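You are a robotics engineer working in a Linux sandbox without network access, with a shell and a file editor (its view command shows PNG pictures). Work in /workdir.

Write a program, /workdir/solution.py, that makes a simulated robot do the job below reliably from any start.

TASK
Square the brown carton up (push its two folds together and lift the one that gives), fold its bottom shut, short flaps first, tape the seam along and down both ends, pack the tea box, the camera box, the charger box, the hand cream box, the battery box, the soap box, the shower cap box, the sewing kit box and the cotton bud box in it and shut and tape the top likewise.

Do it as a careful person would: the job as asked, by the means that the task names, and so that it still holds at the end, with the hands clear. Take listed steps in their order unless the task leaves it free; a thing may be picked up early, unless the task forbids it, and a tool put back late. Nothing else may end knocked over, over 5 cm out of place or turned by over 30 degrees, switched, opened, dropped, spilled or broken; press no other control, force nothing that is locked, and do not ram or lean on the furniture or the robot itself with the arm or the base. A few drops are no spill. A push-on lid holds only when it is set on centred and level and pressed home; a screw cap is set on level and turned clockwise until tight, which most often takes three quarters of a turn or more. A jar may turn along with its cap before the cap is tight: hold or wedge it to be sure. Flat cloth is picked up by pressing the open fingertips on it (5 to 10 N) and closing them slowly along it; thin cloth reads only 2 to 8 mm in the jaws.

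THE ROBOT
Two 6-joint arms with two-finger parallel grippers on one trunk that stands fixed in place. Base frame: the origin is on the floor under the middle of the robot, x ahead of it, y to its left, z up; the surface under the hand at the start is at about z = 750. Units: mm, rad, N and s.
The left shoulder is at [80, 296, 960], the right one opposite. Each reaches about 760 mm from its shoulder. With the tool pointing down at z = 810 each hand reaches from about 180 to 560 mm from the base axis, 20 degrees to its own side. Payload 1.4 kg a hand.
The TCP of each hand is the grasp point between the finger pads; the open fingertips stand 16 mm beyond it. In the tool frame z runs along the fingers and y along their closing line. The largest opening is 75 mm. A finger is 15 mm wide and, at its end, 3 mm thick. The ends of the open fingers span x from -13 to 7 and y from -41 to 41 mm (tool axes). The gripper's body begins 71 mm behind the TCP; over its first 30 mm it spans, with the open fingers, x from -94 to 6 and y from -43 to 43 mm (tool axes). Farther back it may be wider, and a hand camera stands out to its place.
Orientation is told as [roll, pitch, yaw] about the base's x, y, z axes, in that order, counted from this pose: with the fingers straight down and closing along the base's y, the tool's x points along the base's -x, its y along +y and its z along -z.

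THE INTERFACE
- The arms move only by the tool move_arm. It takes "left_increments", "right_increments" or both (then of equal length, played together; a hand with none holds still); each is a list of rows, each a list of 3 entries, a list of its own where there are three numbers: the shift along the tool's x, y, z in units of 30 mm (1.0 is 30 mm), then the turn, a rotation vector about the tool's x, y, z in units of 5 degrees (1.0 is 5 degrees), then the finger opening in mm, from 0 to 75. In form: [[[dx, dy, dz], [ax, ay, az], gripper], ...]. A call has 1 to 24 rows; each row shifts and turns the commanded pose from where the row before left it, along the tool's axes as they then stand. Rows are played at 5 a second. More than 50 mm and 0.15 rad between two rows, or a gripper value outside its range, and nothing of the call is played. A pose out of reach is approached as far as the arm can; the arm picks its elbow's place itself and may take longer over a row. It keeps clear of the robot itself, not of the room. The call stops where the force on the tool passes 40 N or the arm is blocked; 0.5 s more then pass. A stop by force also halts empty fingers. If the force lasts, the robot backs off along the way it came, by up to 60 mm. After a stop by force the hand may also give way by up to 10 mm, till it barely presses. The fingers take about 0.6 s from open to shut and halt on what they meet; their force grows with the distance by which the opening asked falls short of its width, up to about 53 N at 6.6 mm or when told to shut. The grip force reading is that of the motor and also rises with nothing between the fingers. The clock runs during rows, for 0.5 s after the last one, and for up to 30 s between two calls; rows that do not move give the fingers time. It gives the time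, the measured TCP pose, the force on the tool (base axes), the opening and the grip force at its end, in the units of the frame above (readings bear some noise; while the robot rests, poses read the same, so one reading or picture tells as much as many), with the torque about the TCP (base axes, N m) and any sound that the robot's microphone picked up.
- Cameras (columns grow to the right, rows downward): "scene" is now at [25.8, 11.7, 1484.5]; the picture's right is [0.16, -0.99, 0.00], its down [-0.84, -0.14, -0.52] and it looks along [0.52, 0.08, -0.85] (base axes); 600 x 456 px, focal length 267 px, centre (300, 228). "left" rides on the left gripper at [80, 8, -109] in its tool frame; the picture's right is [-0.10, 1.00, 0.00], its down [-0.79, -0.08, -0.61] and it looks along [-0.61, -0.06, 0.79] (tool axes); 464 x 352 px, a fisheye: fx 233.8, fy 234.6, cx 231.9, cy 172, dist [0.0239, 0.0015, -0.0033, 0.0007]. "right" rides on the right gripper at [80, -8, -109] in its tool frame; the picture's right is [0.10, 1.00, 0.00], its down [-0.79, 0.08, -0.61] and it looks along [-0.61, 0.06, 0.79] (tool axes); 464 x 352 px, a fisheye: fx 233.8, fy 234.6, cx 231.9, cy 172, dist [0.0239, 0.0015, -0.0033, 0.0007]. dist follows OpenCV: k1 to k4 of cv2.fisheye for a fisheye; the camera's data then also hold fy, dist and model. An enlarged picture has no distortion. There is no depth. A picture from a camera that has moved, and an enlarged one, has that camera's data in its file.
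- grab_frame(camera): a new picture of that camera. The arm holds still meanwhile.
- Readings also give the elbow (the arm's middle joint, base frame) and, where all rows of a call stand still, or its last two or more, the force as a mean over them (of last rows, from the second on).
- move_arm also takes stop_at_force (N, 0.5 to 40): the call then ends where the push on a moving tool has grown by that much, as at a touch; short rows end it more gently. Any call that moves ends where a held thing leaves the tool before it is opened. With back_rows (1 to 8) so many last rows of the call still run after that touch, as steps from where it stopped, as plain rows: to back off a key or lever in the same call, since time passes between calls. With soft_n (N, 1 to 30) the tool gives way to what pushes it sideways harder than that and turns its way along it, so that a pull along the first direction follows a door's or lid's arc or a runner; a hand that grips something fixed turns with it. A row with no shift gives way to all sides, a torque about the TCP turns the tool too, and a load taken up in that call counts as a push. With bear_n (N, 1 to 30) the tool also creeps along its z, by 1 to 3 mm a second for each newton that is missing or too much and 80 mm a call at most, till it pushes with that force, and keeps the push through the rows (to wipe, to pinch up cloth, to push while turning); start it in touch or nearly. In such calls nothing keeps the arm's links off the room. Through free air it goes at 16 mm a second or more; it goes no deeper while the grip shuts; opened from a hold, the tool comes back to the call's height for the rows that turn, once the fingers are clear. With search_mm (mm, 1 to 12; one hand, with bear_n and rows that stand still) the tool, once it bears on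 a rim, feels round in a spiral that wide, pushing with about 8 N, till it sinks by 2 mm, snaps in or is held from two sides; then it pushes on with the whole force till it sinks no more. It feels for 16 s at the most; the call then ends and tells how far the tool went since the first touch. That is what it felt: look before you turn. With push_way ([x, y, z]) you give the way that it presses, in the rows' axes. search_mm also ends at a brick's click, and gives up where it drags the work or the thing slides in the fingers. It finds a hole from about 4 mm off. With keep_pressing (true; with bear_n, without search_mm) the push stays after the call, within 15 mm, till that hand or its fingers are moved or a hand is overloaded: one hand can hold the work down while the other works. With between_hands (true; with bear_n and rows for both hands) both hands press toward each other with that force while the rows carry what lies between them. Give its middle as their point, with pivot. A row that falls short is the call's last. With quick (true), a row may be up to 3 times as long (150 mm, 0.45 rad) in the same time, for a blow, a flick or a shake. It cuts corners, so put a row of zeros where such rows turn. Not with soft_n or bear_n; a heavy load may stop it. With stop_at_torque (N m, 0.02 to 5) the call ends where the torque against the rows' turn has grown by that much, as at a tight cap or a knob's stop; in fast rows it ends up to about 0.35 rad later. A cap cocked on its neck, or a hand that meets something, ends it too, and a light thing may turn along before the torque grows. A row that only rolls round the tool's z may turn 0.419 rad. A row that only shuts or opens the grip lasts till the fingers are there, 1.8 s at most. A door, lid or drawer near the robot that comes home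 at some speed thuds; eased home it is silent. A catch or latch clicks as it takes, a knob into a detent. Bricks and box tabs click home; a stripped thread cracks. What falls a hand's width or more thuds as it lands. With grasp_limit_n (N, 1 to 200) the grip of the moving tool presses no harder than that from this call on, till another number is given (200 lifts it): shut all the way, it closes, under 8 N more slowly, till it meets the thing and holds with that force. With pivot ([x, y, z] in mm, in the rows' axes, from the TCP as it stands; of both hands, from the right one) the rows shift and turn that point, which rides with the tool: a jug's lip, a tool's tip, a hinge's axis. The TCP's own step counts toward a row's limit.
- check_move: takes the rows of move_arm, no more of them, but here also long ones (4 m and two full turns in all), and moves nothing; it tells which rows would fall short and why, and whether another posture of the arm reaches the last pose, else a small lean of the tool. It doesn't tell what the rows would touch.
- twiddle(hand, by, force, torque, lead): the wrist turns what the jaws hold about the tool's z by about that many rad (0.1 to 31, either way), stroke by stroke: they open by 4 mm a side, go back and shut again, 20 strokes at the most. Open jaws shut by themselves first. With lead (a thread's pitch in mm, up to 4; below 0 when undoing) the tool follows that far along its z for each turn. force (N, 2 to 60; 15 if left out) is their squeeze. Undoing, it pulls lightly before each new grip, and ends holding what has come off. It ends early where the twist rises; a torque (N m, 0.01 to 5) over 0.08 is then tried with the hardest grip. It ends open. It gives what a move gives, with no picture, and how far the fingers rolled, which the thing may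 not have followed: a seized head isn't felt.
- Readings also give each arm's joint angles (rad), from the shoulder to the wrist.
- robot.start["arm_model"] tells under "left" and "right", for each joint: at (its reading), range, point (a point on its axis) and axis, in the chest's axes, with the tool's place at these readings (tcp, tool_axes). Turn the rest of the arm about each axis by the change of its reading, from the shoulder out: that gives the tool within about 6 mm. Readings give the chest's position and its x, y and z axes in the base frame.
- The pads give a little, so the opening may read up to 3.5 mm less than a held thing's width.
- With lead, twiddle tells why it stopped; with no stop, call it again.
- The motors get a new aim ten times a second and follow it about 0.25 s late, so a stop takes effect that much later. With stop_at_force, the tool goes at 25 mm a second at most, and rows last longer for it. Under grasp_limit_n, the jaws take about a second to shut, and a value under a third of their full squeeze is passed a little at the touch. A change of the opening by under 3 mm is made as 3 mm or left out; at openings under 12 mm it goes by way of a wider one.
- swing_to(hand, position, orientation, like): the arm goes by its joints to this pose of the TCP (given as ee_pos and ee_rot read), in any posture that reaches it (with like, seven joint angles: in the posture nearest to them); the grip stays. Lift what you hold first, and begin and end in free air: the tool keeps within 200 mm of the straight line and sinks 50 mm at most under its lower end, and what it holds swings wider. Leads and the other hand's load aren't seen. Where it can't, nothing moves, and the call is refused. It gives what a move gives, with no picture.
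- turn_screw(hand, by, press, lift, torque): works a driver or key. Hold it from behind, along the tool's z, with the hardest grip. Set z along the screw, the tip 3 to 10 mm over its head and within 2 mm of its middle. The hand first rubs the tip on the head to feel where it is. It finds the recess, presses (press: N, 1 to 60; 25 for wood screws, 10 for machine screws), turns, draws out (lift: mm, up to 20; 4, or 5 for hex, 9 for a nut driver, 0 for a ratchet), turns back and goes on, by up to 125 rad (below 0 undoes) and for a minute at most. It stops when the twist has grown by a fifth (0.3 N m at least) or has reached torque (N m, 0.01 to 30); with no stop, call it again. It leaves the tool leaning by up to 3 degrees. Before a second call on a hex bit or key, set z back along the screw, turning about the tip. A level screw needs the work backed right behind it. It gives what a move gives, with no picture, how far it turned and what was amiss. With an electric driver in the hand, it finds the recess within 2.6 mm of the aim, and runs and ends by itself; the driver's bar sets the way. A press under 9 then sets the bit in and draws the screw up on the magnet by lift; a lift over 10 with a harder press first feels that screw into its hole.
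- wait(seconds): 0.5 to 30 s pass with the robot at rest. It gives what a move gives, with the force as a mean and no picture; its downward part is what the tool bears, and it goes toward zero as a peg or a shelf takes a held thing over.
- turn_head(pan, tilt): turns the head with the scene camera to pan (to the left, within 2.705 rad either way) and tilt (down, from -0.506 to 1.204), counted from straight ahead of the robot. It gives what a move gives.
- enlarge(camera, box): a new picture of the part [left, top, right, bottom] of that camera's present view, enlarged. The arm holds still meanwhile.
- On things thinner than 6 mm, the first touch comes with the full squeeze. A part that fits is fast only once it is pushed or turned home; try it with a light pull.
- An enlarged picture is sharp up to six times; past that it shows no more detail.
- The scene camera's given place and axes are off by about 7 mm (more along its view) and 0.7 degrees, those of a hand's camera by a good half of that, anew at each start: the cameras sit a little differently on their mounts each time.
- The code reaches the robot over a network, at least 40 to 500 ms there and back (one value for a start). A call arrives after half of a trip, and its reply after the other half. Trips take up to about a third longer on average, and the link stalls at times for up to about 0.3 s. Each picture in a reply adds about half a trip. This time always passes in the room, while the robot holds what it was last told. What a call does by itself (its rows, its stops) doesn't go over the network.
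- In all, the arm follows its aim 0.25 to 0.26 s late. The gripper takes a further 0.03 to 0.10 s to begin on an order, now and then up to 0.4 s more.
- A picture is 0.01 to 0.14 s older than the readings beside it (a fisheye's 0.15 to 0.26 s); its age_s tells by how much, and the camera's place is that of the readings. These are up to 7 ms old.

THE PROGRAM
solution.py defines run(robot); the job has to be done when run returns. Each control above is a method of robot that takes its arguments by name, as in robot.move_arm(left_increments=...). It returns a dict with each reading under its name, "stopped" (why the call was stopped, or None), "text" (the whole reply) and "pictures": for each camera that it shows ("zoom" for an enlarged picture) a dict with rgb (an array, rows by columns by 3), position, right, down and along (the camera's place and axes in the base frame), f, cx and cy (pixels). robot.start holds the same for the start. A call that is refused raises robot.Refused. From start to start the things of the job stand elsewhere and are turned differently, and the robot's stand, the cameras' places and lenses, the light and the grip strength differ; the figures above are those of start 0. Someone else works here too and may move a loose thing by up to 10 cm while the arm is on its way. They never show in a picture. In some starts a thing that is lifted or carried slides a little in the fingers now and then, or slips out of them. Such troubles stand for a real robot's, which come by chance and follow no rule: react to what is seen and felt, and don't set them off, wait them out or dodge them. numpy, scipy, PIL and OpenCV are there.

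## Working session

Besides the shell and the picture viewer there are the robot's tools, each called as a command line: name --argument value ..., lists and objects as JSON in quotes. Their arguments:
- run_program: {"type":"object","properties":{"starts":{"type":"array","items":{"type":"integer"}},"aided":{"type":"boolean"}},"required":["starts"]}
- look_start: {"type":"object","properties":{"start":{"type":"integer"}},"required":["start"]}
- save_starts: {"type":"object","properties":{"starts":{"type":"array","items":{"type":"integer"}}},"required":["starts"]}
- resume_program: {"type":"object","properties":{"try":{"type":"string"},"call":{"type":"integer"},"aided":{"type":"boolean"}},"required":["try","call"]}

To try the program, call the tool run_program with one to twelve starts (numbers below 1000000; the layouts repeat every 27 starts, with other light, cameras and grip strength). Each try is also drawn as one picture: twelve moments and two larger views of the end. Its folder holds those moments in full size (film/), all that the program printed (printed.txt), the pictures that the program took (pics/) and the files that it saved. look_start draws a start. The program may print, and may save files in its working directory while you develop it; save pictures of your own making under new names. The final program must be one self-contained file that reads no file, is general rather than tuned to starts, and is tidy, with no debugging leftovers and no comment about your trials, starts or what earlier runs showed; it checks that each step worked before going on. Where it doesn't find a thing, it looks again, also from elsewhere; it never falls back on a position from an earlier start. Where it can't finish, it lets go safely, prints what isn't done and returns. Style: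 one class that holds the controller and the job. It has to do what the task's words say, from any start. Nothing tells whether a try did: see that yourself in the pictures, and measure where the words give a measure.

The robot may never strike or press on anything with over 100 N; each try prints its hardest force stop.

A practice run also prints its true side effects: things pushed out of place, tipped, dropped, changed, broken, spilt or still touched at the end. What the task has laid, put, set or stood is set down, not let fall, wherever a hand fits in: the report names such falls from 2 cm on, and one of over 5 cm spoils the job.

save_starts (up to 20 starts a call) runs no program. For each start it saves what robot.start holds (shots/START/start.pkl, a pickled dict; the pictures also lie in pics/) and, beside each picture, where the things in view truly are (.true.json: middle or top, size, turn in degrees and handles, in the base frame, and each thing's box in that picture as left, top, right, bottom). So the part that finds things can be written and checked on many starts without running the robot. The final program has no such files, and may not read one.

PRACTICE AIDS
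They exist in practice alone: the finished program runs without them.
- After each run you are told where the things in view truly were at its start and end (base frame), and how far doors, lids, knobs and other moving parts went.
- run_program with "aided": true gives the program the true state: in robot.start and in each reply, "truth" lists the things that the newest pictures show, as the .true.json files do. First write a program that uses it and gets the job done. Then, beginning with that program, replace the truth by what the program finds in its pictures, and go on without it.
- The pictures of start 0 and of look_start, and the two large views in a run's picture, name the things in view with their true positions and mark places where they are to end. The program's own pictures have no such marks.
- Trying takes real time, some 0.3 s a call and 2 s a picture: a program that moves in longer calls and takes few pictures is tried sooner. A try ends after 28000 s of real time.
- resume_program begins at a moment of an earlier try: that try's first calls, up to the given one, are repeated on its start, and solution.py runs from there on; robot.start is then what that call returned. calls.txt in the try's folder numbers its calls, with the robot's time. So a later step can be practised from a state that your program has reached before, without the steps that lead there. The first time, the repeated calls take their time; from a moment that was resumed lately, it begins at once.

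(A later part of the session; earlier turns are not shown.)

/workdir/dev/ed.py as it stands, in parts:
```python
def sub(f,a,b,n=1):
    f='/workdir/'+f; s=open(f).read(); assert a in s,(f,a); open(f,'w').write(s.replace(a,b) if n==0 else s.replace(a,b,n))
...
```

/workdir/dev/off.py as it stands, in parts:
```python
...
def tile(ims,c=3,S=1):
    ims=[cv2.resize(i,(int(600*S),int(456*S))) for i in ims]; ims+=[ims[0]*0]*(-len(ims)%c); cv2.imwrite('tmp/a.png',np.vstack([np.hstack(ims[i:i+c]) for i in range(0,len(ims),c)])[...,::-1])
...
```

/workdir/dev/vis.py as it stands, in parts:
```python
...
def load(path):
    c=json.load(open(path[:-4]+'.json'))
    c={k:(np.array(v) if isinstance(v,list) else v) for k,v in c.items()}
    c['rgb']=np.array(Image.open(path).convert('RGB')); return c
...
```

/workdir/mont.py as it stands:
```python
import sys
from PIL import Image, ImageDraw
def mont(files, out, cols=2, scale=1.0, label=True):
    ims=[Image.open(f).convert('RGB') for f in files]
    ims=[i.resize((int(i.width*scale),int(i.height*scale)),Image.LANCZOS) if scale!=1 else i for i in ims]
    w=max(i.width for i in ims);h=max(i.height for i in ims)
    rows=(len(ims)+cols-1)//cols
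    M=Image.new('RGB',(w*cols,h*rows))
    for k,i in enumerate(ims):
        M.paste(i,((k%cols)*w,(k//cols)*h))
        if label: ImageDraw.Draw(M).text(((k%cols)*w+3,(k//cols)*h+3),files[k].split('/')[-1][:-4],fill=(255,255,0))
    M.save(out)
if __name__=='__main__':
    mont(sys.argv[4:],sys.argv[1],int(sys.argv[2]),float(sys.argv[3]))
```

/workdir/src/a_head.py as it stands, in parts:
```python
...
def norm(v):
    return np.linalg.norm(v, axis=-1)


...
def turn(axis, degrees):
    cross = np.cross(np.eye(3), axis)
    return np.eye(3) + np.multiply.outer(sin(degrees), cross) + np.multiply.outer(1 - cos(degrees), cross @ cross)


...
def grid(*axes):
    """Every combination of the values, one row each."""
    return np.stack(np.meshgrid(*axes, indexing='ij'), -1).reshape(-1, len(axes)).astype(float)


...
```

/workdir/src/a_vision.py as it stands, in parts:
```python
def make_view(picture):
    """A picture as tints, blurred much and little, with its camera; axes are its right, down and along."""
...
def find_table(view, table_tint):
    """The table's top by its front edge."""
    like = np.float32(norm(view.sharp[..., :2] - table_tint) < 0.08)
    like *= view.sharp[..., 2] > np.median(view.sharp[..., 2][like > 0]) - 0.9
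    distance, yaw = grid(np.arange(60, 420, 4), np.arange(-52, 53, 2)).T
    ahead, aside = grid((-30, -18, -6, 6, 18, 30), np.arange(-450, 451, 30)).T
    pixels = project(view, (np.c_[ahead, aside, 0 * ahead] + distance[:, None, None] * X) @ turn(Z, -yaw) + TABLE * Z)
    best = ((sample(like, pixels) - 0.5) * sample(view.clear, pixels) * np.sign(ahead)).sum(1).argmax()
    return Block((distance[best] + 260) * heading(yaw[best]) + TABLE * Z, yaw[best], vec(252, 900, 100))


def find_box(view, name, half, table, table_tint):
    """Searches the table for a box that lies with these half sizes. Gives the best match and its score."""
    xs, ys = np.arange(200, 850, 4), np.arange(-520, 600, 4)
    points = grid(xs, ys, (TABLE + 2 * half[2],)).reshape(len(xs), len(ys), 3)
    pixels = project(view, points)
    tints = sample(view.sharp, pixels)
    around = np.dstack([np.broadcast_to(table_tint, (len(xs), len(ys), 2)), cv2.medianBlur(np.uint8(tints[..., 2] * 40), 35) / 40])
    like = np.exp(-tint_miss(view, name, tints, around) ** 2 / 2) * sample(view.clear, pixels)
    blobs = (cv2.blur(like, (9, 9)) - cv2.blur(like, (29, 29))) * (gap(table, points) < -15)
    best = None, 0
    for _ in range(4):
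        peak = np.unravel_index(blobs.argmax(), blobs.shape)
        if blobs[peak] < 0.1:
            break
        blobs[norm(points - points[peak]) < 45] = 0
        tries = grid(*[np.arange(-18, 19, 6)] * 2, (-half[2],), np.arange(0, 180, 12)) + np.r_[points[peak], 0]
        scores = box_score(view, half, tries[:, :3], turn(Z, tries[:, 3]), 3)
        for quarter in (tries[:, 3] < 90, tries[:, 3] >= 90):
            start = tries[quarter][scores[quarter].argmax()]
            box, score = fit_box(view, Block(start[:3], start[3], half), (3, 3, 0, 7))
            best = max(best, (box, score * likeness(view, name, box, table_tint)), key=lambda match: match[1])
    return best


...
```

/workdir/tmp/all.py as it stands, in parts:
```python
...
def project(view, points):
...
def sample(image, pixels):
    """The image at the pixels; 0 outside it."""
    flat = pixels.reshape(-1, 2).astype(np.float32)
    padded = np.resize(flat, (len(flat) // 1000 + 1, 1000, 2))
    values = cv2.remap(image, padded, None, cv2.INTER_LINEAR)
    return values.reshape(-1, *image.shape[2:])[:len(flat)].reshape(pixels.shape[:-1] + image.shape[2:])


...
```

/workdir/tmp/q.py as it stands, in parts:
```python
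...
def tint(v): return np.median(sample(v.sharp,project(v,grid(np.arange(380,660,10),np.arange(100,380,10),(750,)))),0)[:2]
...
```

```bash
cd /workdir && cat src/e_boxes.py dev/d.py dev/e1.py
```

```text
    # ---------------------------------------------------------------- choosing grasps

    def obstacles(self, name):
        return {other: block for other, block in {**self.boxes, **self.fixtures}.items() if other != name}

    def awkwardness(self, hand, name, p, R, opening):
        """A cost for each of many poses by reach and clearance, and the thing that is nearest to the hand."""
        margin = np.minimum(inverse(hand, p, R)[1], inverse(hand, p + LIFT * Z, R)[1])
        cost = 100 * np.maximum(0.15 - margin, 0) + 1000 * (margin < 0.03)
        nearest, within = np.full(len(p), '', object), margin >= 0.03
        points = p[within, None] + np.concatenate(hand_parts(opening)) @ R[within].transpose(0, 2, 1)
        camera, obstacles = points[:, -8:], self.obstacles(name)
        gaps = np.array([gap(block, points).min(1) for block in obstacles.values()])
        cost[within] += (2 * np.maximum(14 - gaps.min(0), 0) + 3 * np.maximum(TABLE + 12 - camera[..., 2].min(1), 0)
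                         + 10 * np.maximum(190 - camera[..., 0].mean(1), 0))
        nearest[within] = np.array(list(obstacles))[gaps.argmin(0)]
        return cost, nearest

    def best_grasp(self, hand, name):
        box, options = self.boxes[name], []
        for across in (0, 1):
            width, length = 2 * box.half[across], 2 * box.half[1 - across]
            flip, skew, pitch, off, raised = grid((0, 180), (-16, -8, 0, 8, 16), (95, 85, 75, 66, 58, 52, 46, 42),
                                                  (0, 0.4, 0.8), (0, 6)).T
            along = box.yaw + 90 * (1 - across) + flip
            R = tool_axes(heading(along + skew) * cos(pitch)[:, None] - np.outer(sin(pitch), Z), -heading(along + skew))
            depth = min(26, 2 * box.half[2] - 4) - raised - 6 * cos(pitch)
            tip = box.centre + np.outer(box.half[2] - depth, Z)
            tip += heading(along) * (8 * cos(pitch) - off * (length / 2 - 6))[:, None]
            p, opening = tip - R @ TIP, min(75, width + 22)
            cost, nearest = self.awkwardness(hand, name, p, R, opening)
            cost += (0.1 * np.abs(pitch - 78) + 0.4 * np.abs(skew) + 10 * off ** 2 + 0.6 * raised
                     + 1.2 * np.maximum(width / cos(skew) + 15 * np.abs(sin(skew)) - 54, 0))
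            best = cost.argmin()
            options.append(Grasp(cost[best], hand, name, p[best], R[best], opening, width, nearest[best]))
        return min(options)

    def best_pull(self, hand, name):
        """For a box too far to grasp: the upper finger's pad on its top, the lower finger before it."""
        box = self.boxes[name]
        pitch, swing, roll, off, aside = grid((36, 40, 44, 48, 52, 56), (-14, 0, 14), (-90, 90), np.arange(0, 29, 3),
                                              np.arange(-16, 17, 4)).T
        azimuth = bearing(box.centre - arm_base(hand)) + swing
        R = tool_axes(heading(azimuth) * cos(pitch)[:, None] - np.outer(sin(pitch), Z), -Z) @ turn(Z, roll)
        tip = box.centre + box.half[2] * Z - heading(azimuth) * off[:, None] + heading(azimuth + 90) * aside[:, None]
        opening = np.minimum((2 * box.half[2] - 4) / cos(pitch) - 3, 60)
        down = -R[..., 1] * np.sign(R[:, 2:, 1]) * opening[:, None]
        inset = (box.half - np.abs((tip - box.centre) @ turn(Z, box.yaw)))[:, :2].min(1)
        room = np.minimum(gap(box, tip + down + 5 * R[..., 0]), gap(box, tip + down - 5 * R[..., 0]))
        cost = 12 + 2 * np.maximum(box.half[2] + 3 - inset, 0) + 3 * np.maximum(4 - room, 0) + 0.2 * np.abs(aside)
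        p, good = tip + down / 2 - R @ TIP, np.argsort(cost + 1000 * (inverse(hand, tip - R @ TIP, R)[1] < 0.03))[:300]
        extra, nearest = self.awkwardness(hand, name, p[good], R[good], 40)
        best = np.argmin(cost[good] + extra)
        i = good[best]
        return Grasp(cost[i] + extra[best], hand, name, p[i], R[i], opening[i], 0, nearest[best])

    def best_place(self, grasp, spots, dislike):
        """Which of the spots to set a grasped box on: the cost, the box's centre and the turn that it gets."""
        box = self.boxes[grasp.name]
        index, swing = grid(range(len(spots)), np.arange(-60, 61, 15)).T
        index = index.astype(int)
        centre = spots[index] + box.half[2] * Z
        angle = bearing((centre - arm_base(grasp.hand)).T) + swing - bearing(grasp.R[:, 2] - grasp.R[:, 0])
        Q = turn(Z, angle)
        cost = self.awkwardness(grasp.hand, grasp.name, centre + Q @ (grasp.p - box.centre), Q @ grasp.R, grasp.opening)[0]
        outline = centre[:, None] + (grid((-1, 0, 1), (-1, 0, 1), (-0.2,)) * box.half) @ turn(Z, -box.yaw - angle)
        room = np.min([gap(block, outline).min(1) for block in self.obstacles(grasp.name).values()], 0)
        cost += 1.2 * np.maximum(30 - room, 0) + 1000 * (room < 5) + 0.04 * np.abs(swing) + dislike[index]
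        best = cost.argmin()
        return cost[best], centre[best], angle[best]

    # ---------------------------------------------------------------- clearing the work area

    @staticmethod
    def stowed(centre):
        """Whether a box there is clear of the carton's work area and easy for the left hand to reach."""
        return (centre[..., 1] > 110) & (norm((centre - arm_base(LEFT))[..., :2]) < 635)

    def free_spots(self, name):
        """Places to stow a box on, and how much each is in the way of the work or of reaching other boxes."""
        spots = grid(np.arange(290, 680, 16), np.arange(122, 620, 16), (TABLE,))
        spots = spots[self.stowed(spots + 15 * X) & (gap(self.table, spots) < -48) & (gap(self.fixtures['wall'], spots) > 75)]
        dislike = 0.1 * np.maximum(160 - spots[:, 1], 0) - 0.012 * norm(spots - vec(430, 100, TABLE))
        for other, box in self.boxes.items():
            out = box.centre - arm_base(LEFT)
            if other != name and not self.stowed(box.centre) and box.centre[1] > -20 and norm(out[:2]) > 620:
                lane = Block(box.centre - 120 * heading(bearing(out)), bearing(out), vec(120, 35, 100))
                dislike += np.clip(45 - gap(lane, spots), 0, 40)
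        return spots, dislike

    def relay_spots(self):
        """Places on the flat carton where the left hand can take a box over, and how far they are for it."""
        spots = np.array([self.at(a, b, 12) for a, b in grid(range(-75, 60, 20), range(-90, 91, 20))])
        return spots, 0.08 * np.abs(norm((spots - arm_base(LEFT))[:, :2]) - 520)

    def next_clearing(self):
        """The easiest next move toward having all boxes stowed; None when they are."""
        options = []
        for name, box in self.boxes.items():
            if not self.stowed(box.centre):
                for hand in HANDS if box.centre[2] - box.half[2] < TABLE + 6 else (LEFT,):
                    grasp = self.best_grasp(hand, name)
                    options.append(grasp._replace(cost=grasp.cost + 6 * (hand == RIGHT)))
                    if 640 < norm((box.centre - arm_base(hand))[:2]) < 770:
                        options.append(self.best_pull(hand, name))
        options = [grasp._replace(cost=grasp.cost + 12 * self.tried[grasp.hand, grasp.name, grasp.width]) for grasp in options]
        best = min(options, default=None)
        if best and best.cost > 30 and best.nearest in self.boxes and self.stowed(self.boxes[best.nearest].centre):
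            blocker = self.best_grasp(LEFT, best.nearest)
            return min(best, blocker._replace(cost=blocker.cost + 25 * self.tried[LEFT, blocker.name, blocker.width]))
        return best

    # ---------------------------------------------------------------- moving boxes

    def limit_grip(self, hand, newtons):
        self.call('move_arm', grasp_limit_n=newtons, **{hand + '_increments': [[[0, 0, 0], [0, 0, 0], self.want[hand][2]]]})

    def aim(self, grasp):
        """Looks at a box from above the grasp. Gives the grasp corrected, or None if the box is elsewhere."""
        hand, box = grasp.hand, self.boxes[grasp.name]
        p, R = self.want[hand][:2]
        vantage = grasp.p + LIFT * Z - 45 * grasp.R[:, 2] * (1, 1, 0)
        self.swing(**{hand: [loose_way(hand, np.r_[p[:2], max(p[2], 870)], R),
                             loose_way(hand, np.r_[vantage[:2], 880], grasp.R, grasp.opening)]})
        self.move(**{hand: loose_way(hand, vantage, grasp.R)})
        view = self.look(hand)
        seen, score = max((fit_box(view, box._replace(yaw=box.yaw + quarter), (7, 7, 4, 4), 18)
                           for quarter in (0, 90)[:1 + (grasp.name == 'tea')]), key=lambda match: match[1])
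        seen = seen._replace(centre=view.position + RANGE * (seen.centre - view.position))
        self.report(grasp, box, seen, score)
        if score < 0.95 or abs(seen.centre[2] - box.centre[2]) > 13:
            self.find_again()
            return None
        self.boxes[grasp.name] = seen._replace(centre=np.r_[seen.centre[:2], box.centre[2]])
        if norm(seen.centre - box.centre) > 22 or abs(seen.yaw - box.yaw) > 12:
            return None
        Q = turn(Z, seen.yaw - box.yaw)
        return grasp._replace(p=seen.centre + Q @ (grasp.p - box.centre), R=Q @ grasp.R)

    def find_again(self):
        """Takes the hands out of the way and looks for all boxes that are still on the table."""
        for hand in HANDS:
            self.rise(hand)
        self.boxes = self.find_boxes(list(self.boxes))
        if 'flat' in self.fixtures:
            self.see_flat(self.flat.centre, 25)
            for name, box in self.boxes.items():
                ray, raised = self.head.position - box.centre, 12 * (gap(self.flat, box.centre * (1, 1, 0) + TABLE * Z) < 0)
                self.boxes[name] = box._replace(centre=box.centre + ray / ray[2] * (TABLE + raised + box.half[2] - box.centre[2]))

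    def holds(self, grasp):
        return abs(self.opening(grasp.hand) - grasp.width + 1) < 6

    def pick(self, grasp):
        """Grasps a box and lifts it. Gives the grasp as it was made, or None."""
        hand = grasp.hand
        self.move(**{hand: way(grasp.p + 38 * Z, grasp.R)})
        self.settle(hand, 2)
        self.move(10, **{hand: way(grasp.p)})
        self.brief(hand)
        if self.pose(hand)[0][2] - grasp.p[2] < 7:
            self.move(**{hand: way(grip=0)})
            self.brief(hand)
            made = grasp._replace(p=self.pose(hand)[0])
            if self.holds(grasp):
                self.move(15, **{hand: way(grasp.p + LIFT * Z)})
                if self.holds(grasp):
                    return made
        self.move(**{hand: [way(grip=75), way(grasp.p + LIFT * Z)]})
        return self.find_again()

    def put(self, grasp, centre, angle):
        """Carries a box low over the table and sets it down."""
        hand, box = grasp.hand, self.boxes[grasp.name]
        base, Q = arm_base(hand), turn(Z, wrap(angle))
        a, b = grasp.p - base, centre + Q @ (grasp.p - box.centre) - base
        path = []
        for share in np.linspace(0, 1, 5)[1:]:
            radius, azimuth = ((1 - share) * vec(norm(a[:2]), bearing(a)) + share * vec(norm(b[:2]), bearing(b)))
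            path.append(way(base + radius * heading(azimuth) + (max(a[2], b[2]) + LIFT) * Z, turn(Z, share * wrap(angle)) @ grasp.R))
        self.move(25, **{hand: path})
        if not self.holds(grasp):
            self.move(**{hand: way(grip=75)})
            return self.find_again()
        self.move(15, **{hand: way(base + b + 15 * Z)})
        self.settle(hand, 2)
        self.move(8, **{hand: way(base + b - 2 * Z)})
        self.brief(hand)
        self.move(**{hand: [way(grip=grasp.opening), way(base + b + LIFT * Z)]})
        self.boxes[grasp.name] = Block(centre, box.yaw + angle, box.half)

    def pull(self, grasp):
        """Draws a box nearer under a finger's pad."""
        hand, box = grasp.hand, self.boxes[grasp.name]
        out = (box.centre - arm_base(hand)) * (1, 1, 0)
        shift = -unit(out) * np.clip(norm(out) - 650, 35, 70)
        self.move(**{hand: way(grasp.p + 38 * Z, grasp.R)})
        self.settle(hand, 2)
        self.move(8, pressing=True, **{hand: [way(grasp.p), way(force=-4 * Z), way(grasp.p + shift, force=1.5 * unit(shift) - 4 * Z),
                                              way(), way(grasp.p + 1.2 * shift + LIFT * Z)]})
        self.find_again()

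    def clear_work_area(self):
        """Stows all boxes on the left; the right hand passes those that only it can reach by way of the flat carton."""
        last = LEFT
        for _ in range(45):
            grasp = self.next_clearing()
            if grasp is None:
                return self.rise(last)
            if grasp.cost > 500:
                raise RuntimeError(f'the {grasp.name} box is out of reach')
            if grasp.hand != last:
                self.rise(last)
                last = grasp.hand
            self.tried[grasp.hand, grasp.name, grasp.width] += 1
            grasp = self.aim(grasp)
            if grasp and not grasp.width:
                self.pull(grasp)
            elif grasp:
                spots = self.free_spots(grasp.name) if last == LEFT else self.relay_spots()
                cost, centre, angle = self.best_place(grasp, *spots)
                if cost > 500:
                    raise RuntimeError(f'there is no room for the {grasp.name} box')
                grasp = self.pick(grasp)
                if grasp:
                    self.put(grasp, centre, angle)
        raise RuntimeError('the boxes cannot be cleared away')

    def rise(self, hand):
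        """Takes a hand straight up from among the boxes and parks it."""
        p, R = self.want[hand][:2]
        self.swing(**{hand: loose_way(hand, np.r_[p[:2], max(p[2], 880)], R)})
        self.park(hand)

import sys, pickle, glob, time, os
np.set_printoptions(precision=1,suppress=True,linewidth=200)
class Dev(Packer):
    def __init__(s,robot,resume=None,old=None):
        s.T={}; s.n=0; s.cam=None
        Packer.__init__(s,robot)
        s.note(robot.start)
        if resume:
            s.__dict__.update(pickle.load(open(glob.glob(f'/workdir/runs/{resume[0]:03d}_*{resume[2] if len(resume)>2 else ""}/ck_{resume[1]}.pkl')[0],'rb')))
        if old:
            cmd,grip,mem,s.n,s.T=pickle.load(open(glob.glob(f'/workdir/runs/{old[0]:03d}_*/ck_{old[1]}.pkl')[0],'rb')); s.cam=mem.get('cam')
            s.sent={h:tuple(cmd[h][:2]) for h in HANDS}; s.want={h:way(*cmd[h][:2],grip[h]) for h in HANDS}
    def note(s,r):
        for t in r.get('truth') or []: s.T[t['name']]=t
        if r.get('pictures'): s.lasttruth=r.get('truth') or []
        if 'scene' in r.get('pictures',{}): s.cam={k:v for k,v in r['pictures']['scene'].items() if k!='rgb'}
    def call(s,c,**a):
        r=Packer.call(s,c,**a); s.n+=1; s.note(r)
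        if r.get('stopped'): print('STOP',s.n,r['stopped'][:110])
        for l in r['text'].split('\n'):
            if not l.startswith(('t:','left_','right_','chest','head pan','heard','left joints','right joints','stopped','stops so')) and c=='move_arm' and l.strip(): print('TEXT',s.n,l[:200])
        return r
    def ck(s,tag=''):
        pickle.dump({k:v for k,v in s.__dict__.items() if k not in('robot','reading','last')},open(f'ck_{s.n}.pkl','wb')); print('--ck',s.n,tag,'t',s.reading['t'])
    def view_of(s,c,pic):
        v=Packer.view_of(s,c,pic); s.last=(c,pic,v.position,v.axes,np.packbits(v.clear>0)); return v
    def keep(s,kind,*a): pickle.dump((s.last,getattr(s,'table_tint',None),a),open(f'v_{s.n:04d}_{kind}.pkl','wb'))
    def report(s,g,box,seen,score):
        t=s.T.get(g.name+' box'); s.keep('box',g,box,seen,t)
        print(f"{s.n} {g.name[:5]} {g.hand[0]} {'grasp' if g.width else 'pull'} c={g.cost:.0f} pitch={np.degrees(np.arcsin(-g.R[2,2])):.0f} at={box.centre.round()} d={(seen.centre-box.centre).round()},{seen.yaw-box.yaw:.0f} sc={score:.1f}",t and f"true={(seen.centre-t['centre']).round()},{wrap(seen.yaw-t['yaw'],180):.0f} tilt={t.get('tilt')}")
    def report_carton(s,st,x,f,a,o):
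        out=''; tr=None
        if s.reading.get('truth') or s.T:
            s.T={t['name']:t for t in s.lasttruth}|{k:v for k,v in s.T.items() if 'carton' not in k}
            if any('carton' in k for k in s.T):
                oo,R,sh,n=s.tcarton(); c=oo+R@vec(85*cos(sh),0,86*sin(sh)); ax=R[:,2]@(Z if st[0] else heading(f[3]))
                tr=(c,bearing(R[:,0])+90,sh if ax>0 else 180-sh); out=f'err={(f[:2]-c[:2]).round()} {f[3]-tr[1]:.1f} sh{f[4]-tr[2]:.0f}'
        s.keep('carton',st,x,f,tr); print(f'{s.n} carton {f[[0,1,3,4,5,6,7,8]].round()} in={a:.2f} ar={o:.2f}',out,end=''); s.ang2()
    def calibrate(s,sv):
        print('sightings',[len(sv[h][0]) for h in HANDS],[bool(sv[h][1].any()) for h in HANDS]); Packer.calibrate(s,sv)
        print('cal',*[np.degrees(s.offset[h]) for h in HANDS],*s.mount.values())
        if s.T: print('world',np.mean([b.centre-s.T[n+' box']['centre'] for n,b in s.boxes.items() if n+' box' in s.T],0))
    def brief(s,h=None):
        if h:
            e=s.pose(h)[0]-s.want[h][0]
            if norm(e)>3.5: print('    err',sys._getframe(1).f_code.co_name,e.round(),'op',s.opening(h))
            return
        for h in HANDS:
            p,R=s.pose(h); c,C=s.want[h][:2]; d=p+R@s.contact[h]-s.origin; e=p+R@s.contact[h]-c-C@s.contact[h]; A=np.c_[s.u,s.v,Z]
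            if abs(d@s.u)<260: print(f'{h[0]} tip={(d@A).round()} err={(e@A).round()} op={s.opening(h)}',end=' ')
        print()
    def show(s,*hs,tag=''):
        for h in hs or HANDS:
            p,R=s.pose(h); c,C=s.want[h][:2]
            print(f"{tag} {h[0]} p={p} err={p-c} {np.degrees(rotvec(R@C.T))} F={s.reading[h+'_wrist_force']} op={s.opening(h)}")
    def pic(s,c='scene'): return s.call('grab_frame',camera=c)['pictures'][c]
    def zo(s,P,w=130):
        from vis import proj
        if s.cam is None: s.pic()
        u=np.clip(proj(s.cam,P),[w,w*.76],[600-w,456-w*.76]); s.T={k:v for k,v in s.T.items() if 'carton' not in k}
        s.call('enlarge',camera='scene',box=[int(b) for b in(u[0]-w,u[1]-w*.76,u[0]+w,u[1]+w*.76)]); s.ang()
    def ang(s):
        print('   ',{''.join(w[0] for w in n.replace('brown carton ','').replace('back','Back').split()):round(t['now']) for n,t in sorted(s.T.items()) if 'now' in t}, [s.T['brown carton'][k] for k in('centre','yaw','tilt')] if 'brown carton' in s.T else None,[x[7:] for x in s.sounds]); s.sounds=[]

    # ---- truth in place of vision
    def fresh(s,P=None,w=150):
        s.T={k:v for k,v in s.T.items() if 'carton' not in k}
        if P is None: s.pic()
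        else:
            from vis import proj
            if s.cam is None: s.pic()
            u=np.clip(proj(s.cam,P),[w,w*.76],[600-w,456-w*.76]); s.call('enlarge',camera='scene',box=[int(b) for b in(u[0]-w,u[1]-w*.76,u[0]+w,u[1]+w*.76)])
    def tcarton(s):
        """front wall centre, axes (u, toward top flaps, inward), shear"""
        T={k.replace('brown carton','').strip():t for k,t in s.T.items() if 'carton' in k}
        def res(x):
            R=Rotation.from_rotvec(x[3:6]).as_matrix(); t=vec(cos(x[6]*50),0,sin(x[6]*50)); A=vec(-120,0,2); B=vec(120,0,2); n=vec(t[2],0,-t[0])
            W={'front':ZERO,'right':B+85*t+1.8*n,'left':A+85*t-1.8*n,'back':(A+B)/2+170*t+vec(0,0,1.8+6*cos(x[6]*50)**8)}; out=[]; w=lambda p:x[:3]*100+R@p
            for k,e in T.items():
                p=k.split()
                if k=='': out.append(w(ZERO)-e['centre'])
                elif k=='inside': out.append(w(vec(0,-45,86))-e['top'])
                elif p[1]=='wall':
                    out+=[w(W[p[0]])-e['centre'],.7*(w({'right':B,'left':A+170*t,'back':B+170*t}[p[0]])-e['pivot'])]
                else: out.append(w(W[p[0]]+Y*(1 if p[1]=='top' else -1)*(46.6 if p[0] in('left','right') else 51))-e['pivot'])
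                if 'axis' in e:
                    d={'wall':Y,'front':X,'back':X,'left':t,'right':t}['wall' if p[1]=='wall' else p[0]]; out.append(60*np.cross(R@d,e['axis']))
                if 'yaw' in e: out.append([60*sin(bearing(R[:,0])-e['yaw'])])
                if k.endswith('wall') and 'now' in e: out.append([3*(x[6]*50-(180-e['now'] if p[0]=='back' else e['now']))])
            return np.concatenate(out)
        best=min((least_squares(res,np.r_[4.5,-1,8.5,rotvec(turn(Z,-90)@turn(X,-a)),b]) for a,b in((0,.04),(0,1.5),(90,1.7),(180,1.8),(270,1.8))),key=lambda r:r.cost); x=best.x
        return x[:3]*100,Rotation.from_rotvec(x[3:6]).as_matrix(),x[6]*50,len(T)
    def where(s,P=None,w=150,tag=''):
        s.fresh(P,w); o,R,sh,n=s.tcarton(); c=o+R@vec(85*cos(sh),0,86*sin(sh))
        print(f'  {tag} carton mid={c} yaw={bearing(R[:,0])+90:.0f} phi={np.degrees(np.arctan2(-R[2,1],R[2,2]))%360:.0f} roll={np.degrees(R[2,0]):.0f} shear={sh:.0f} n={n}',end=''); s.ang2(); return o,R,sh,c
    def ang2(s):
        print('',{''.join(w[0] for w in n.replace('brown carton ','').replace('back','Back').split()[:2]):round(t['now']) for n,t in sorted(s.T.items()) if 'now' in t and 'flap' in n and abs(t['now'])>3},[x[7:] for x in s.sounds]); s.sounds=[]
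    def see_lying(s):
        o,R,sh,c=s.where(); up=R[2,2]>0
        if not up: o=o+R@vec(170*cos(sh),0,172*sin(sh))
        s.set_frame(vec(o[0],o[1],TABLE),bearing(R[:,0])+90); s.shear=sh if up else 180-sh
    def see_standing(s):
        o,R,sh,c=s.where(); s.set_frame(c+46.6*Z,bearing(R[:,0])+90); s.shear=sh
    def see_gun(s):
        s.T.pop('blue tape gun',0); s.pic(); t=s.T['blue tape gun']; print('  gun',t['centre'],t['yaw'],t['tilt'])
        return vec(*t['handles'][0][:2],TABLE+30)+48*heading(t['yaw']),t['yaw']
    def note_(s,tag):
        if getattr(s,'quiet',0): return
        s.brief(); o=s.where(s.origin if s.origin[2]>800 else None,130,tag=tag); s.ck()
        if getattr(s,'guard',0) and norm((o[3]-s.origin)[:2])>s.guard: raise RuntimeError('carton moved')
    def troller(s):
        s.T.pop('blue tape gun',0); s.pic(); s.T.get('blue tape gun') or s.pic('right')
        if 'blue tape gun' not in s.T: return
        t=s.T['blue tape gun']; d=vec(*t['centre'])-t['handles'][0]
        p,R=s.pose(RIGHT); n=unit(R[:,2]-unit(d)*(unit(d)@R[:,2])); e=unit(d); f=np.cross(n,e)
        ang=np.degrees(np.arctan2(17.7,93.7)); a=e*cos(ang)+f*sin(ang); b=e*sin(ang)-f*cos(ang)
        r=vec(*t['centre'])+141*a-50*b; A=np.c_[s.u,s.v,Z]
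        print('  roller true',(r-s.origin)@A,'read',(p+R@ROLLER-s.origin)@A); return r,p+R@ROLLER
    def see_roller(s):
        r,q=s.troller(); s.aside=s.aside+q-r; s.pic('left')
    def look_gun(s,grip,yaw):
        s.swing(right=loose_way(RIGHT,grip+170*Z+40*heading(yaw),tool_axes(-Z,heading(yaw)),60)); s.T.pop('blue tape gun',0); s.pic('right')
        t=s.T['blue tape gun']; print('  gun',t['centre'],t['yaw'],t['tilt'])
        return vec(*t['handles'][0][:2],TABLE+30)+48*heading(t['yaw']),t['yaw']
    def force(s,h):
        q=inverse(h,*s.read_pose(h))[0]; d=inverse(h,*s.sent[h])[0]-q
        J=np.stack([give(h,q[None],e[None],s.contact[h])[0] for e in np.eye(3)],1)
        F=np.linalg.lstsq(J/LAG[:,None],d/LAG,rcond=None)[0]; A=np.c_[s.u,s.v,Z]
        print('   ',h[0],'defl',np.degrees(d),'F',F@A,'read',vec(*s.reading[h+'_wrist_force'])@A)
def run(robot):
    s=Dev(robot); s.take_stock(); s.ck('stock')
    for h in HANDS: s.limit_grip(h,12)
    try: s.clear_work_area()
    finally: s.pic(); s.ck('cleared')
```

```bash
cd /workdir && cat dry.py dev/mk.sh lg.sh dev/off.py dev/ed.py; cat tmp/q.py; ls dev tmp | head -150
```

```text
"""kinematic dry run of the loader's files (no physics): finds unreachable poses"""
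import sys,os,re,pickle,json,glob,types,numpy as np
sys.path.insert(0,'/workdir/dev'); os.makedirs('/workdir/tmp/dry',exist_ok=True); os.chdir('/workdir/tmp/dry')
sys.modules['exp']=types.ModuleType('exp'); G=sys.modules['exp'].__dict__
os.system('cd /workdir; cat src/*.py > tmp/all.py')
for f in re.search(r'in "(.*)"\.split',open('/workdir/solution.py').read()).group(1).split(): exec(compile(open('/workdir/'+f).read(),f,'exec'),G)
from exp import *
S=int(sys.argv[1]) if len(sys.argv)>1 else 1; G['DRY']=True
T={t['name']:t for f in glob.glob(f'/workdir/shots/{S}/pics/*.true.json') for t in json.load(open(f))['things']}
FLAT=[(375,-38,12),(470,-60,0),(500,-131,7),(456,-123,-12),(325,-192,-43),(520,-110,0),(481,-19,15),(377,15,-3),(442,-74,-10),(420,-10,0),(524,-111,-17),(410,-70,4),(389,-138,-5),(466,-101,4)][S]
class R:
    start=pickle.load(open(f'/workdir/shots/{S}/start.pkl','rb'))
    def __getattr__(s,n): return lambda **k: dict(s.start,stopped=None,text='',truth=[],pictures=dict(s.start['pictures'],zoom=s.start['pictures']['scene']))
D=Dev; rp=D.read_pose; D.read_pose=lambda s,h: s.sent[h] if hasattr(s,'sent') else rp(s,h)
ps=D.pose; D.pose=lambda s,h: s.want[h][:2] if hasattr(s,'want') else ps(s,h)
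D.show=D.ang=D.ang2=D.ck=D.settle=D.where=D.note_=D.see_roller=D.touch=D.troller=D.calibrate=D.report=D.report_carton=D.report_gun=D.brief=D.check=lambda *a,**k:None
D.holds=D.pinches=lambda *a:True
D.find_boxes=lambda s,names:{n:s.boxes.get(n) or Block(vec(*T[n+' box']['centre']),T[n+' box']['yaw'],vec(*BOXES[n])/2) for n in names if n+' box' in T}
G['fit_box']=lambda v,b,*a:(b._replace(centre=v.position+(b.centre-v.position)/RANGE),2)
def lk(s,c):
    v=make_view(R.start['pictures'][c])
    if c=='scene': return v
    p,Q=s.pose(c); return v._replace(position=p+Q@[80,0,-109])
D.look=lk; D.zoom=lambda s,*a:s.look('scene')
D.sightings=lambda s,v:{}
def fc(v,b,st,x,sp):
    x=x.copy()
    if st==(True,False) and x[4]<5 and not hasattr(D,'moved'): x[:2]=vec(*FLAT[:2])+85*heading(FLAT[2]-90)[:2]; x[3]=FLAT[2]
    return x,1,0
G['fit_carton']=fc
pu=D.pull
def pull(s,g):
    pu(s,g); b=s.boxes[g.name]; o=(b.centre-arm_base(g.hand))*(1,1,0); s.boxes[g.name]=b._replace(centre=b.centre-unit(o)*np.clip(norm(o)-650,35,70))
D.pull=pull
D.report=lambda s,g,*a:print(f"{g.name[:3]}:{g.hand[0]}{'' if g.width else 'P'}{g.cost:.0f}",end=' ')
if os.path.exists('/workdir/dev/drystub.py'): exec(open('/workdir/dev/drystub.py').read())
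pl=D.play; seen=set()
def say(*a):
    if a[:3] not in seen: seen.add(a[:3]); print(' ',*a)
def caller():
    f=sys._getframe(2)
    while f.f_code.co_name in('move','swing','loose_way','<dictcomp>','<listcomp>'): f=f.f_back
    return f.f_code.co_name,f.f_lineno
def play(s,rows,*a,**k):
    for h in rows:
        q=np.array([r[0] for r in rows[h]]); p,R=forward(h,q); m=inverse(h,p,R)[1]; c=p+R@[88,0,-118]
        if m.min()<.02: say('tight',*caller(),h,round(m.min(),2),p[m.argmin()].round(),np.degrees(q[m.argmin()]).round())
        b=(c[:,0]<182)&(c[:,2]<900)
        if b.any(): say('body',*caller(),h,c[b][0].round())
    return pl(s,rows,*a,**k)
D.play=play
wr=within_reach
def wr2(h,P,R,*a,**k):
    Q=wr(h,P,R,*a,**k); d=np.degrees(rotvec(R.T@Q))
    if np.linalg.norm(d)>13: say('lean',*caller(),h,d.round())
    return Q
G['within_reach']=wr2
run(R()); print('dry ok')
#!/bin/sh
# loader for development runs: the program is the given files, run in order
cat > /workdir/solution.py <<EOT
import sys, traceback
sys.path.insert(0, '/workdir/dev')
_log = open('log.txt', 'w', buffering=1)
import types
sys.modules['exp'] = types.ModuleType('exp'); _G = sys.modules['exp'].__dict__
for _f in "$*".split():
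    _src = open('/workdir/' + _f).read()
    open('src_' + _f.split('/')[-1], 'w').write(_src)
    exec(compile(_src, _f, 'exec'), _G)
def run(robot):
    out = sys.stdout
    sys.stdout = _log
    try:
        _G['run'](robot)
    except Exception:
        traceback.print_exc(file=_log); print(traceback.format_exc()[-120:], file=out)
    sys.stdout = out
EOT
#!/bin/sh
# lg.sh [grep -v pattern] [max lines]: logs of the last run
cd /workdir; n=$(basename $(./last.sh) | cut -d_ -f1)
for d in runs/${n}_*; do echo "== $d"; grep -v "^  File\|^    [~_a-z]*[(~^]\|^Traceback\|${1:-zzzz}" $d/log.txt | cut -c1-170 | tail -${2:-60}; done
import sys,os,json,glob,pickle,time,types,numpy as np
sys.path.insert(0,'/workdir/dev'); os.chdir('/workdir'); os.system('cat src/*.py > tmp/all.py')
sys.modules['exp']=types.ModuleType('exp'); exec(compile(open('tmp/all.py').read(),'tmp/all.py','exec'),sys.modules['exp'].__dict__)
from exp import *
np.set_printoptions(precision=1,suppress=True,linewidth=200)
def kept(f):
    (c,pic,pos,axes,clear),tint,a=pickle.load(open(glob.glob(f)[0],'rb')); v=make_view(pic); h,w=v.clear.shape
    return v._replace(position=pos,axes=axes,clear=np.unpackbits(clear)[:h*w].reshape(h,w).astype(np.float32)),pic['rgb'].copy(),tint,a
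def poly(im,v,l,col): cv2.polylines(im,[(np.clip(project(v,l),-2000,2000)*16).astype(np.int32)],False,col,1,cv2.LINE_AA,4)
def drawbox(im,v,b,col=(0,255,0)):
    for e in EDGES:
        e=e.copy(); k=np.flatnonzero(e[3].round(3)==0)[0]; e[:,k]/=.8; poly(im,v,b.centre+(e*b.half)@turn(Z,-b.yaw),col)
def drawc(im,v,x,st,col=(0,255,0)):
    P=carton_panels(x[None],st)[0]; L=SEGMENTS@P.reshape(48,3)
    for l in L[unhidden(v.position,L,P).all(1)]: poly(im,v,l,col)
def tile(ims,c=3,S=1):
    ims=[cv2.resize(i,(int(600*S),int(456*S))) for i in ims]; ims+=[ims[0]*0]*(-len(ims)%c); cv2.imwrite('tmp/a.png',np.vstack([np.hstack(ims[i:i+c]) for i in range(0,len(ims),c)])[...,::-1])
def showv(fs,c=3,S=.8):
    ims=[]
    for f in fs:
        v,im,tt,a=kept(f); k=glob.glob(f)[0]; im[v.clear<1]=im[v.clear<1]*.7+[40,0,0]
        if k.endswith('box.pkl'):
            drawbox(im,v,a[2])
            if a[3]: drawbox(im,v,Block(vec(*a[3]['centre']),a[3]['yaw'],a[1].half),(255,0,255))
        elif k.endswith('carton.pkl'): drawc(im,v,a[2],a[0])
        elif k.endswith('gun.pkl'):
            for l in a[0]: poly(im,v,l,(0,255,0))
        cv2.putText(im,k.split('/')[-2][4:]+k.split('/')[-1][1:6],(3,15),0,.5,(255,255,0)); ims.append(im)
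    tile(ims,c,S)
if __name__=='__main__': showv([f'runs/{sys.argv[1]}*{a.split(":")[0]}/v_{int(a.split(":")[1]):04d}_*' for a in sys.argv[2:]])
def sub(f,a,b,n=1):
    f='/workdir/'+f; s=open(f).read(); assert a in s,(f,a); open(f,'w').write(s.replace(a,b) if n==0 else s.replace(a,b,n))
def method(f,name,text):
    """replace a function or method (up to the next def/section at its indent)"""
    import re
    f='/workdir/'+f; s=open(f).read(); m=re.search(r'^( *)(@staticmethod\n *)?def '+name+r'\(',s,re.M); assert m,(f,name); ind=m[1]
    e=re.search(r'\n\n+(?= {0,%d}\S)'%len(ind),s[m.end():]); 
    pos=m.end()
    while e and len(re.match(r' *',s[pos+e.end():])[0])>len(ind): pos+=e.end(); e=re.search(r'\n\n+(?= {0,%d}\S)'%len(ind),s[pos:])
    end=pos+e.start() if e else len(s.rstrip('\n'))
    text=text.strip('\n'); open(f,'w').write(s[:m.start()]+text+s[end:] if text else s[:m.start()]+s[end:].lstrip('\n'))
exec(open('dev/off.py').read().split('if __name__')[0]); from vis import load
def tint(v): return np.median(sample(v.sharp,project(v,grid(np.arange(380,660,10),np.arange(100,380,10),(750,)))),0)[:2]
for s in range(14):
    v=make_view(load(f'shots/{s}/pics/000_scene.png')); t=find_table(v,tint(v)); print(s,round(norm(t.centre[:2])-252),t.yaw,end='; ')
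print()
for f in sorted(glob.glob('runs/093_start*/D.pkl')):
    D,T=pickle.load(open(f,'rb')); V=[make_view(d['pic']) for d in D[:3]]; tt=tint(V[0]); tb=find_table(V[0],tt); o=[]
    for n in BOXES:
        r=[find_box(v,n,vec(*BOXES[n])/2,tb,tt) for v in V[1:]]; b,sc=max(r,key=lambda r:r[1]); t=T[n+' box']
        bad=[x[1] for x in r if x[0] and norm(x[0].centre-t['centre'])>20]
        o.append(f"{n[:3]} {sc:.1f}{'!!!' if norm(b.centre-t['centre'])>20 else ''}"+(f'({max(bad):.1f})' if bad else ''))
    print(f[9:15],round(norm(tb.centre[:2])-252),tb.yaw,*o)
d=pickle.load(open('runs/098_start5/ck_284.pkl','rb')); v=make_view(load(f'runs/098_start5/pics/304_zoom.png')); print(find_box(v,'soap',vec(31,22,12),Block(vec(590,0,750),0,vec(252,900,100)),d['table_tint']))
dev:
__pycache__
base.py
body.py
d.py
e1.py
ed.py
geo.py
gun.py
ik.py
kin.py
mk.sh
off.py
sq.py
vis.py

tmp:
a.png
all.py
an.py
an2.py
b.png
c1.py
c2.py
dry
f1.py
g1.py
g2.py
g3.py
lay.py
map.py
obs.pkl
plan.py
q.py
r.py
s1.py
s2.py
t.py
t10.py
t11.py
t2.py
t3.py
t4.py
t5.py
t6.py
t7.py
t8.py
t9.py
top.py
v1.py
v2.py
v3.py
v4.py
v5.py
v6.py
v7.py
v8.py
v9.py
```

```bash
cd /workdir && python3 mont.py tmp/a.png 2 1 shots/7/pics/000_scene.png shots/5/pics/000_scene.png; cat shots/7/pics/000_scene.true.json | head -c 1500; ls runs | tail -5; ls runs/093_start7
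```

```text
{"time_s": 0.0, "things": [{"name": "brown carton", "centre": [377.0, 15.0, 752.0], "size": [240.0, 101.0, 4.0], "yaw": -93.0, "tilt": 0, "foot_top_z": [750.0, 753.0]}, {"name": "tea box", "centre": [345.0, 465.0, 773.0], "size": [66.0, 46.0, 62.0], "yaw": 89.0, "tilt": 90, "foot_top_z": [750.0, 796.0], "box": [191, 190, 224, 221]}, {"name": "brown carton inside", "top": [332.0, 18.0, 838.0], "size": [228.0, 158.0], "yaw": -93.0}, {"name": "camera box", "centre": [368.0, 332.0, 772.0], "size": [66.0, 50.0, 45.0], "yaw": 51.0, "tilt": 0, "foot_top_z": [750.0, 795.0], "box": [237, 200, 263, 230]}, {"name": "charger box", "centre": [317.0, 197.0, 767.0], "size": [64.0, 48.0, 34.0], "yaw": 23.0, "tilt": 0, "foot_top_z": [750.0, 784.0], "box": [275, 233, 293, 258]}, {"name": "hand cream box", "centre": [516.0, 265.0, 768.0], "size": [68.0, 36.0, 36.0], "yaw": -16.0, "tilt": 0, "foot_top_z": [750.0, 786.0], "box": [279, 174, 302, 199]}, {"name": "battery box", "centre": [578.0, 1.0, 764.0], "size": [60.0, 45.0, 28.0], "yaw": 157.0, "tilt": 0, "foot_top_z": [750.0, 778.0], "box": [367, 187, 384, 198]}, {"name": "soap box", "centre": [460.0, 199.0, 762.0], "size": [62.0, 44.0, 24.0], "yaw": -177.0, "tilt": 0, "foot_top_z": [750.0, 774.0], "box": [293, 195, 313, 219]}, {"name": "shower cap box", "centre": [604.0, -104.0, 762.0], "size": [56.0, 42.0, 24.0], "yaw": -87.0, "tilt": 0, "foot_top_z": [750.0, 774.0]}, {"name": "sewing kit box", "centre": [513.0, 354.0, 760.0], "size": [60.0,096_start5
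097_start5
098_start13
098_start5
098_start6
D.pkl
calls.txt
film
film.png
log.txt
pics
printed.txt
solution.py
src_all.py
src_d.py
src_e1.py
```

View /workdir/tmp/a.png

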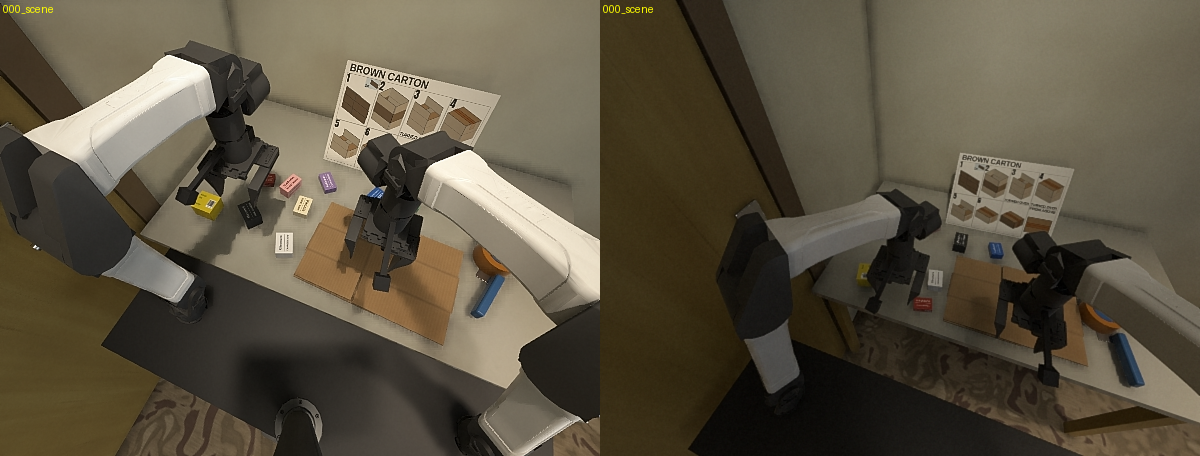

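```bash
cd /workdir && python3 - <<'E'
import sys; sys.path.insert(0,'dev')
from ed import *
sub('src/a_vision.py','np.arange(60, 420, 4)','np.arange(132, 420, 4)')
sub('src/a_vision.py','(gap(table, points) < -15)','(gap(table, points) < -15) * (gap(table, points * (1, 1, 0) + TABLE * Z) < -38)')
sub('src/a_vision.py','(gap(table, points) < -15) * (gap(table, points * (1, 1, 0) + TABLE * Z) < -38)','(gap(table, points) < -38)')
E
cat >> tmp/q.py <<'E'
for s in range(14):
    v=make_view(load(f'shots/{s}/pics/000_scene.png')); t=find_table(v,tint(v))
    T={t['name']:t for f in glob.glob(f'shots/{s}/pics/*.true.json') for t in json.load(open(f))['things']}
    L=np.array([(vec(*b['centre'])-t.centre)@turn(Z,t.yaw) for n,b in T.items() if n.endswith(' box')])
    g=T.get('blue tape gun')
    print(s,(L[:,0].min()+252).round(),(L[:,0].max()+252).round(),g and (g['centre'],g['yaw'],g['size'],g['handles'],((vec(*g['centre'])-vec(*T['brown carton']['centre']))@turn(Z,t.yaw)).round(),((vec(*g['centre'])-t.centre)@turn(Z,t.yaw))[0].round()+252))
E
python3 tmp/q.py
```

```text
0 236 -2.0; 1 284 0.0; 2 348 0.0; 3 288 -2.0; 4 144 -46.0; 5 336 0.0; 6 324 0.0; 7 148 -6.0; 8 284 -2.0; 9 244 0.0; 10 340 0.0; 11 240 0.0; 12 248 0.0; 13 328 -2.0; 
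start0 236 -2.0 tea 2.2 cam 1.9 cha 1.2 han 1.4(0.8) bat 2.2 soa 1.1 sho 1.6 sew 2.3 cot 1.7
start2 344 0.0 tea 2.5 cam 1.7 cha 1.4(0.9) han 1.5 bat 2.1 soa 1.3 sho 1.8 sew 2.2 cot 1.7
start3 284 0.0 tea 2.2 cam 1.6 cha 1.3(0.9) han 1.5 bat 2.2 soa 1.3 sho 1.7 sew 2.3 cot 1.7
start5 336 0.0 tea 2.5(0.3) cam 2.0 cha 1.7 han 1.6 bat 2.3 soa 1.3 sho 1.7 sew 2.3 cot 1.8
start6 328 0.0 tea 2.2 cam 2.2 cha 1.2(0.6) han 1.5 bat 2.3 soa 1.4(1.0) sho 1.8 sew 2.7 cot 1.9
start7 404 26.0 tea 2.4 cam 2.0 cha 1.3!!!(1.3) han 1.4 bat 2.3 soa 1.3 sho 1.9(0.5) sew 2.5 cot 1.8
(Block(centre=array([359.6, 430.6, 762. ]), yaw=np.float64(12.265765383967407), half=array([31., 22., 12.])), np.float64(1.333984973930734))
0 105.0 404.0 None
1 56.0 429.0 ([488.0, -461.0, 779.0], 2.0, [307.0, 125.0, 58.0], [[395.0, -482.0, 779.0]], array([  18., -401.,   27.]), np.float64(204.0))
2 56.0 367.0 None
3 52.0 401.0 None
4 58.0 420.0 None
5 76.0 424.0 None
6 84.0 430.0 None
7 147.0 464.0 None
8 90.0 422.0 None
9 79.0 374.0 None
10 63.0 419.0 None
11 52.0 406.0 None
12 66.0 389.0 None
13 77.0 408.0 None
```

```bash
cd /workdir && cat > tmp/r.py <<'E'
exec(open('dev/off.py').read().split('if __name__')[0])
def tint(v): return np.median(sample(v.sharp,project(v,grid(np.arange(380,660,10),np.arange(100,380,10),(750,)))),0)[:2]
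ims=[]
for s in (7,6,0):
    D,T=pickle.load(open(f'runs/093_start{s}/D.pkl','rb')); v=make_view(D[0]['pic']); tt=tint(v)
    like=np.float32(norm(v.sharp[..., :2] - tt) < 0.08); like*= v.sharp[..., 2] > np.median(v.sharp[..., 2][like > 0]) - 0.9
    ims+=[D[0]['pic']['rgb'],np.uint8(np.dstack([like]*3)*255)]
tile(ims[::2]+ims[1::2],3,.8)
E
python3 tmp/r.py
```

```text
(no output)
```

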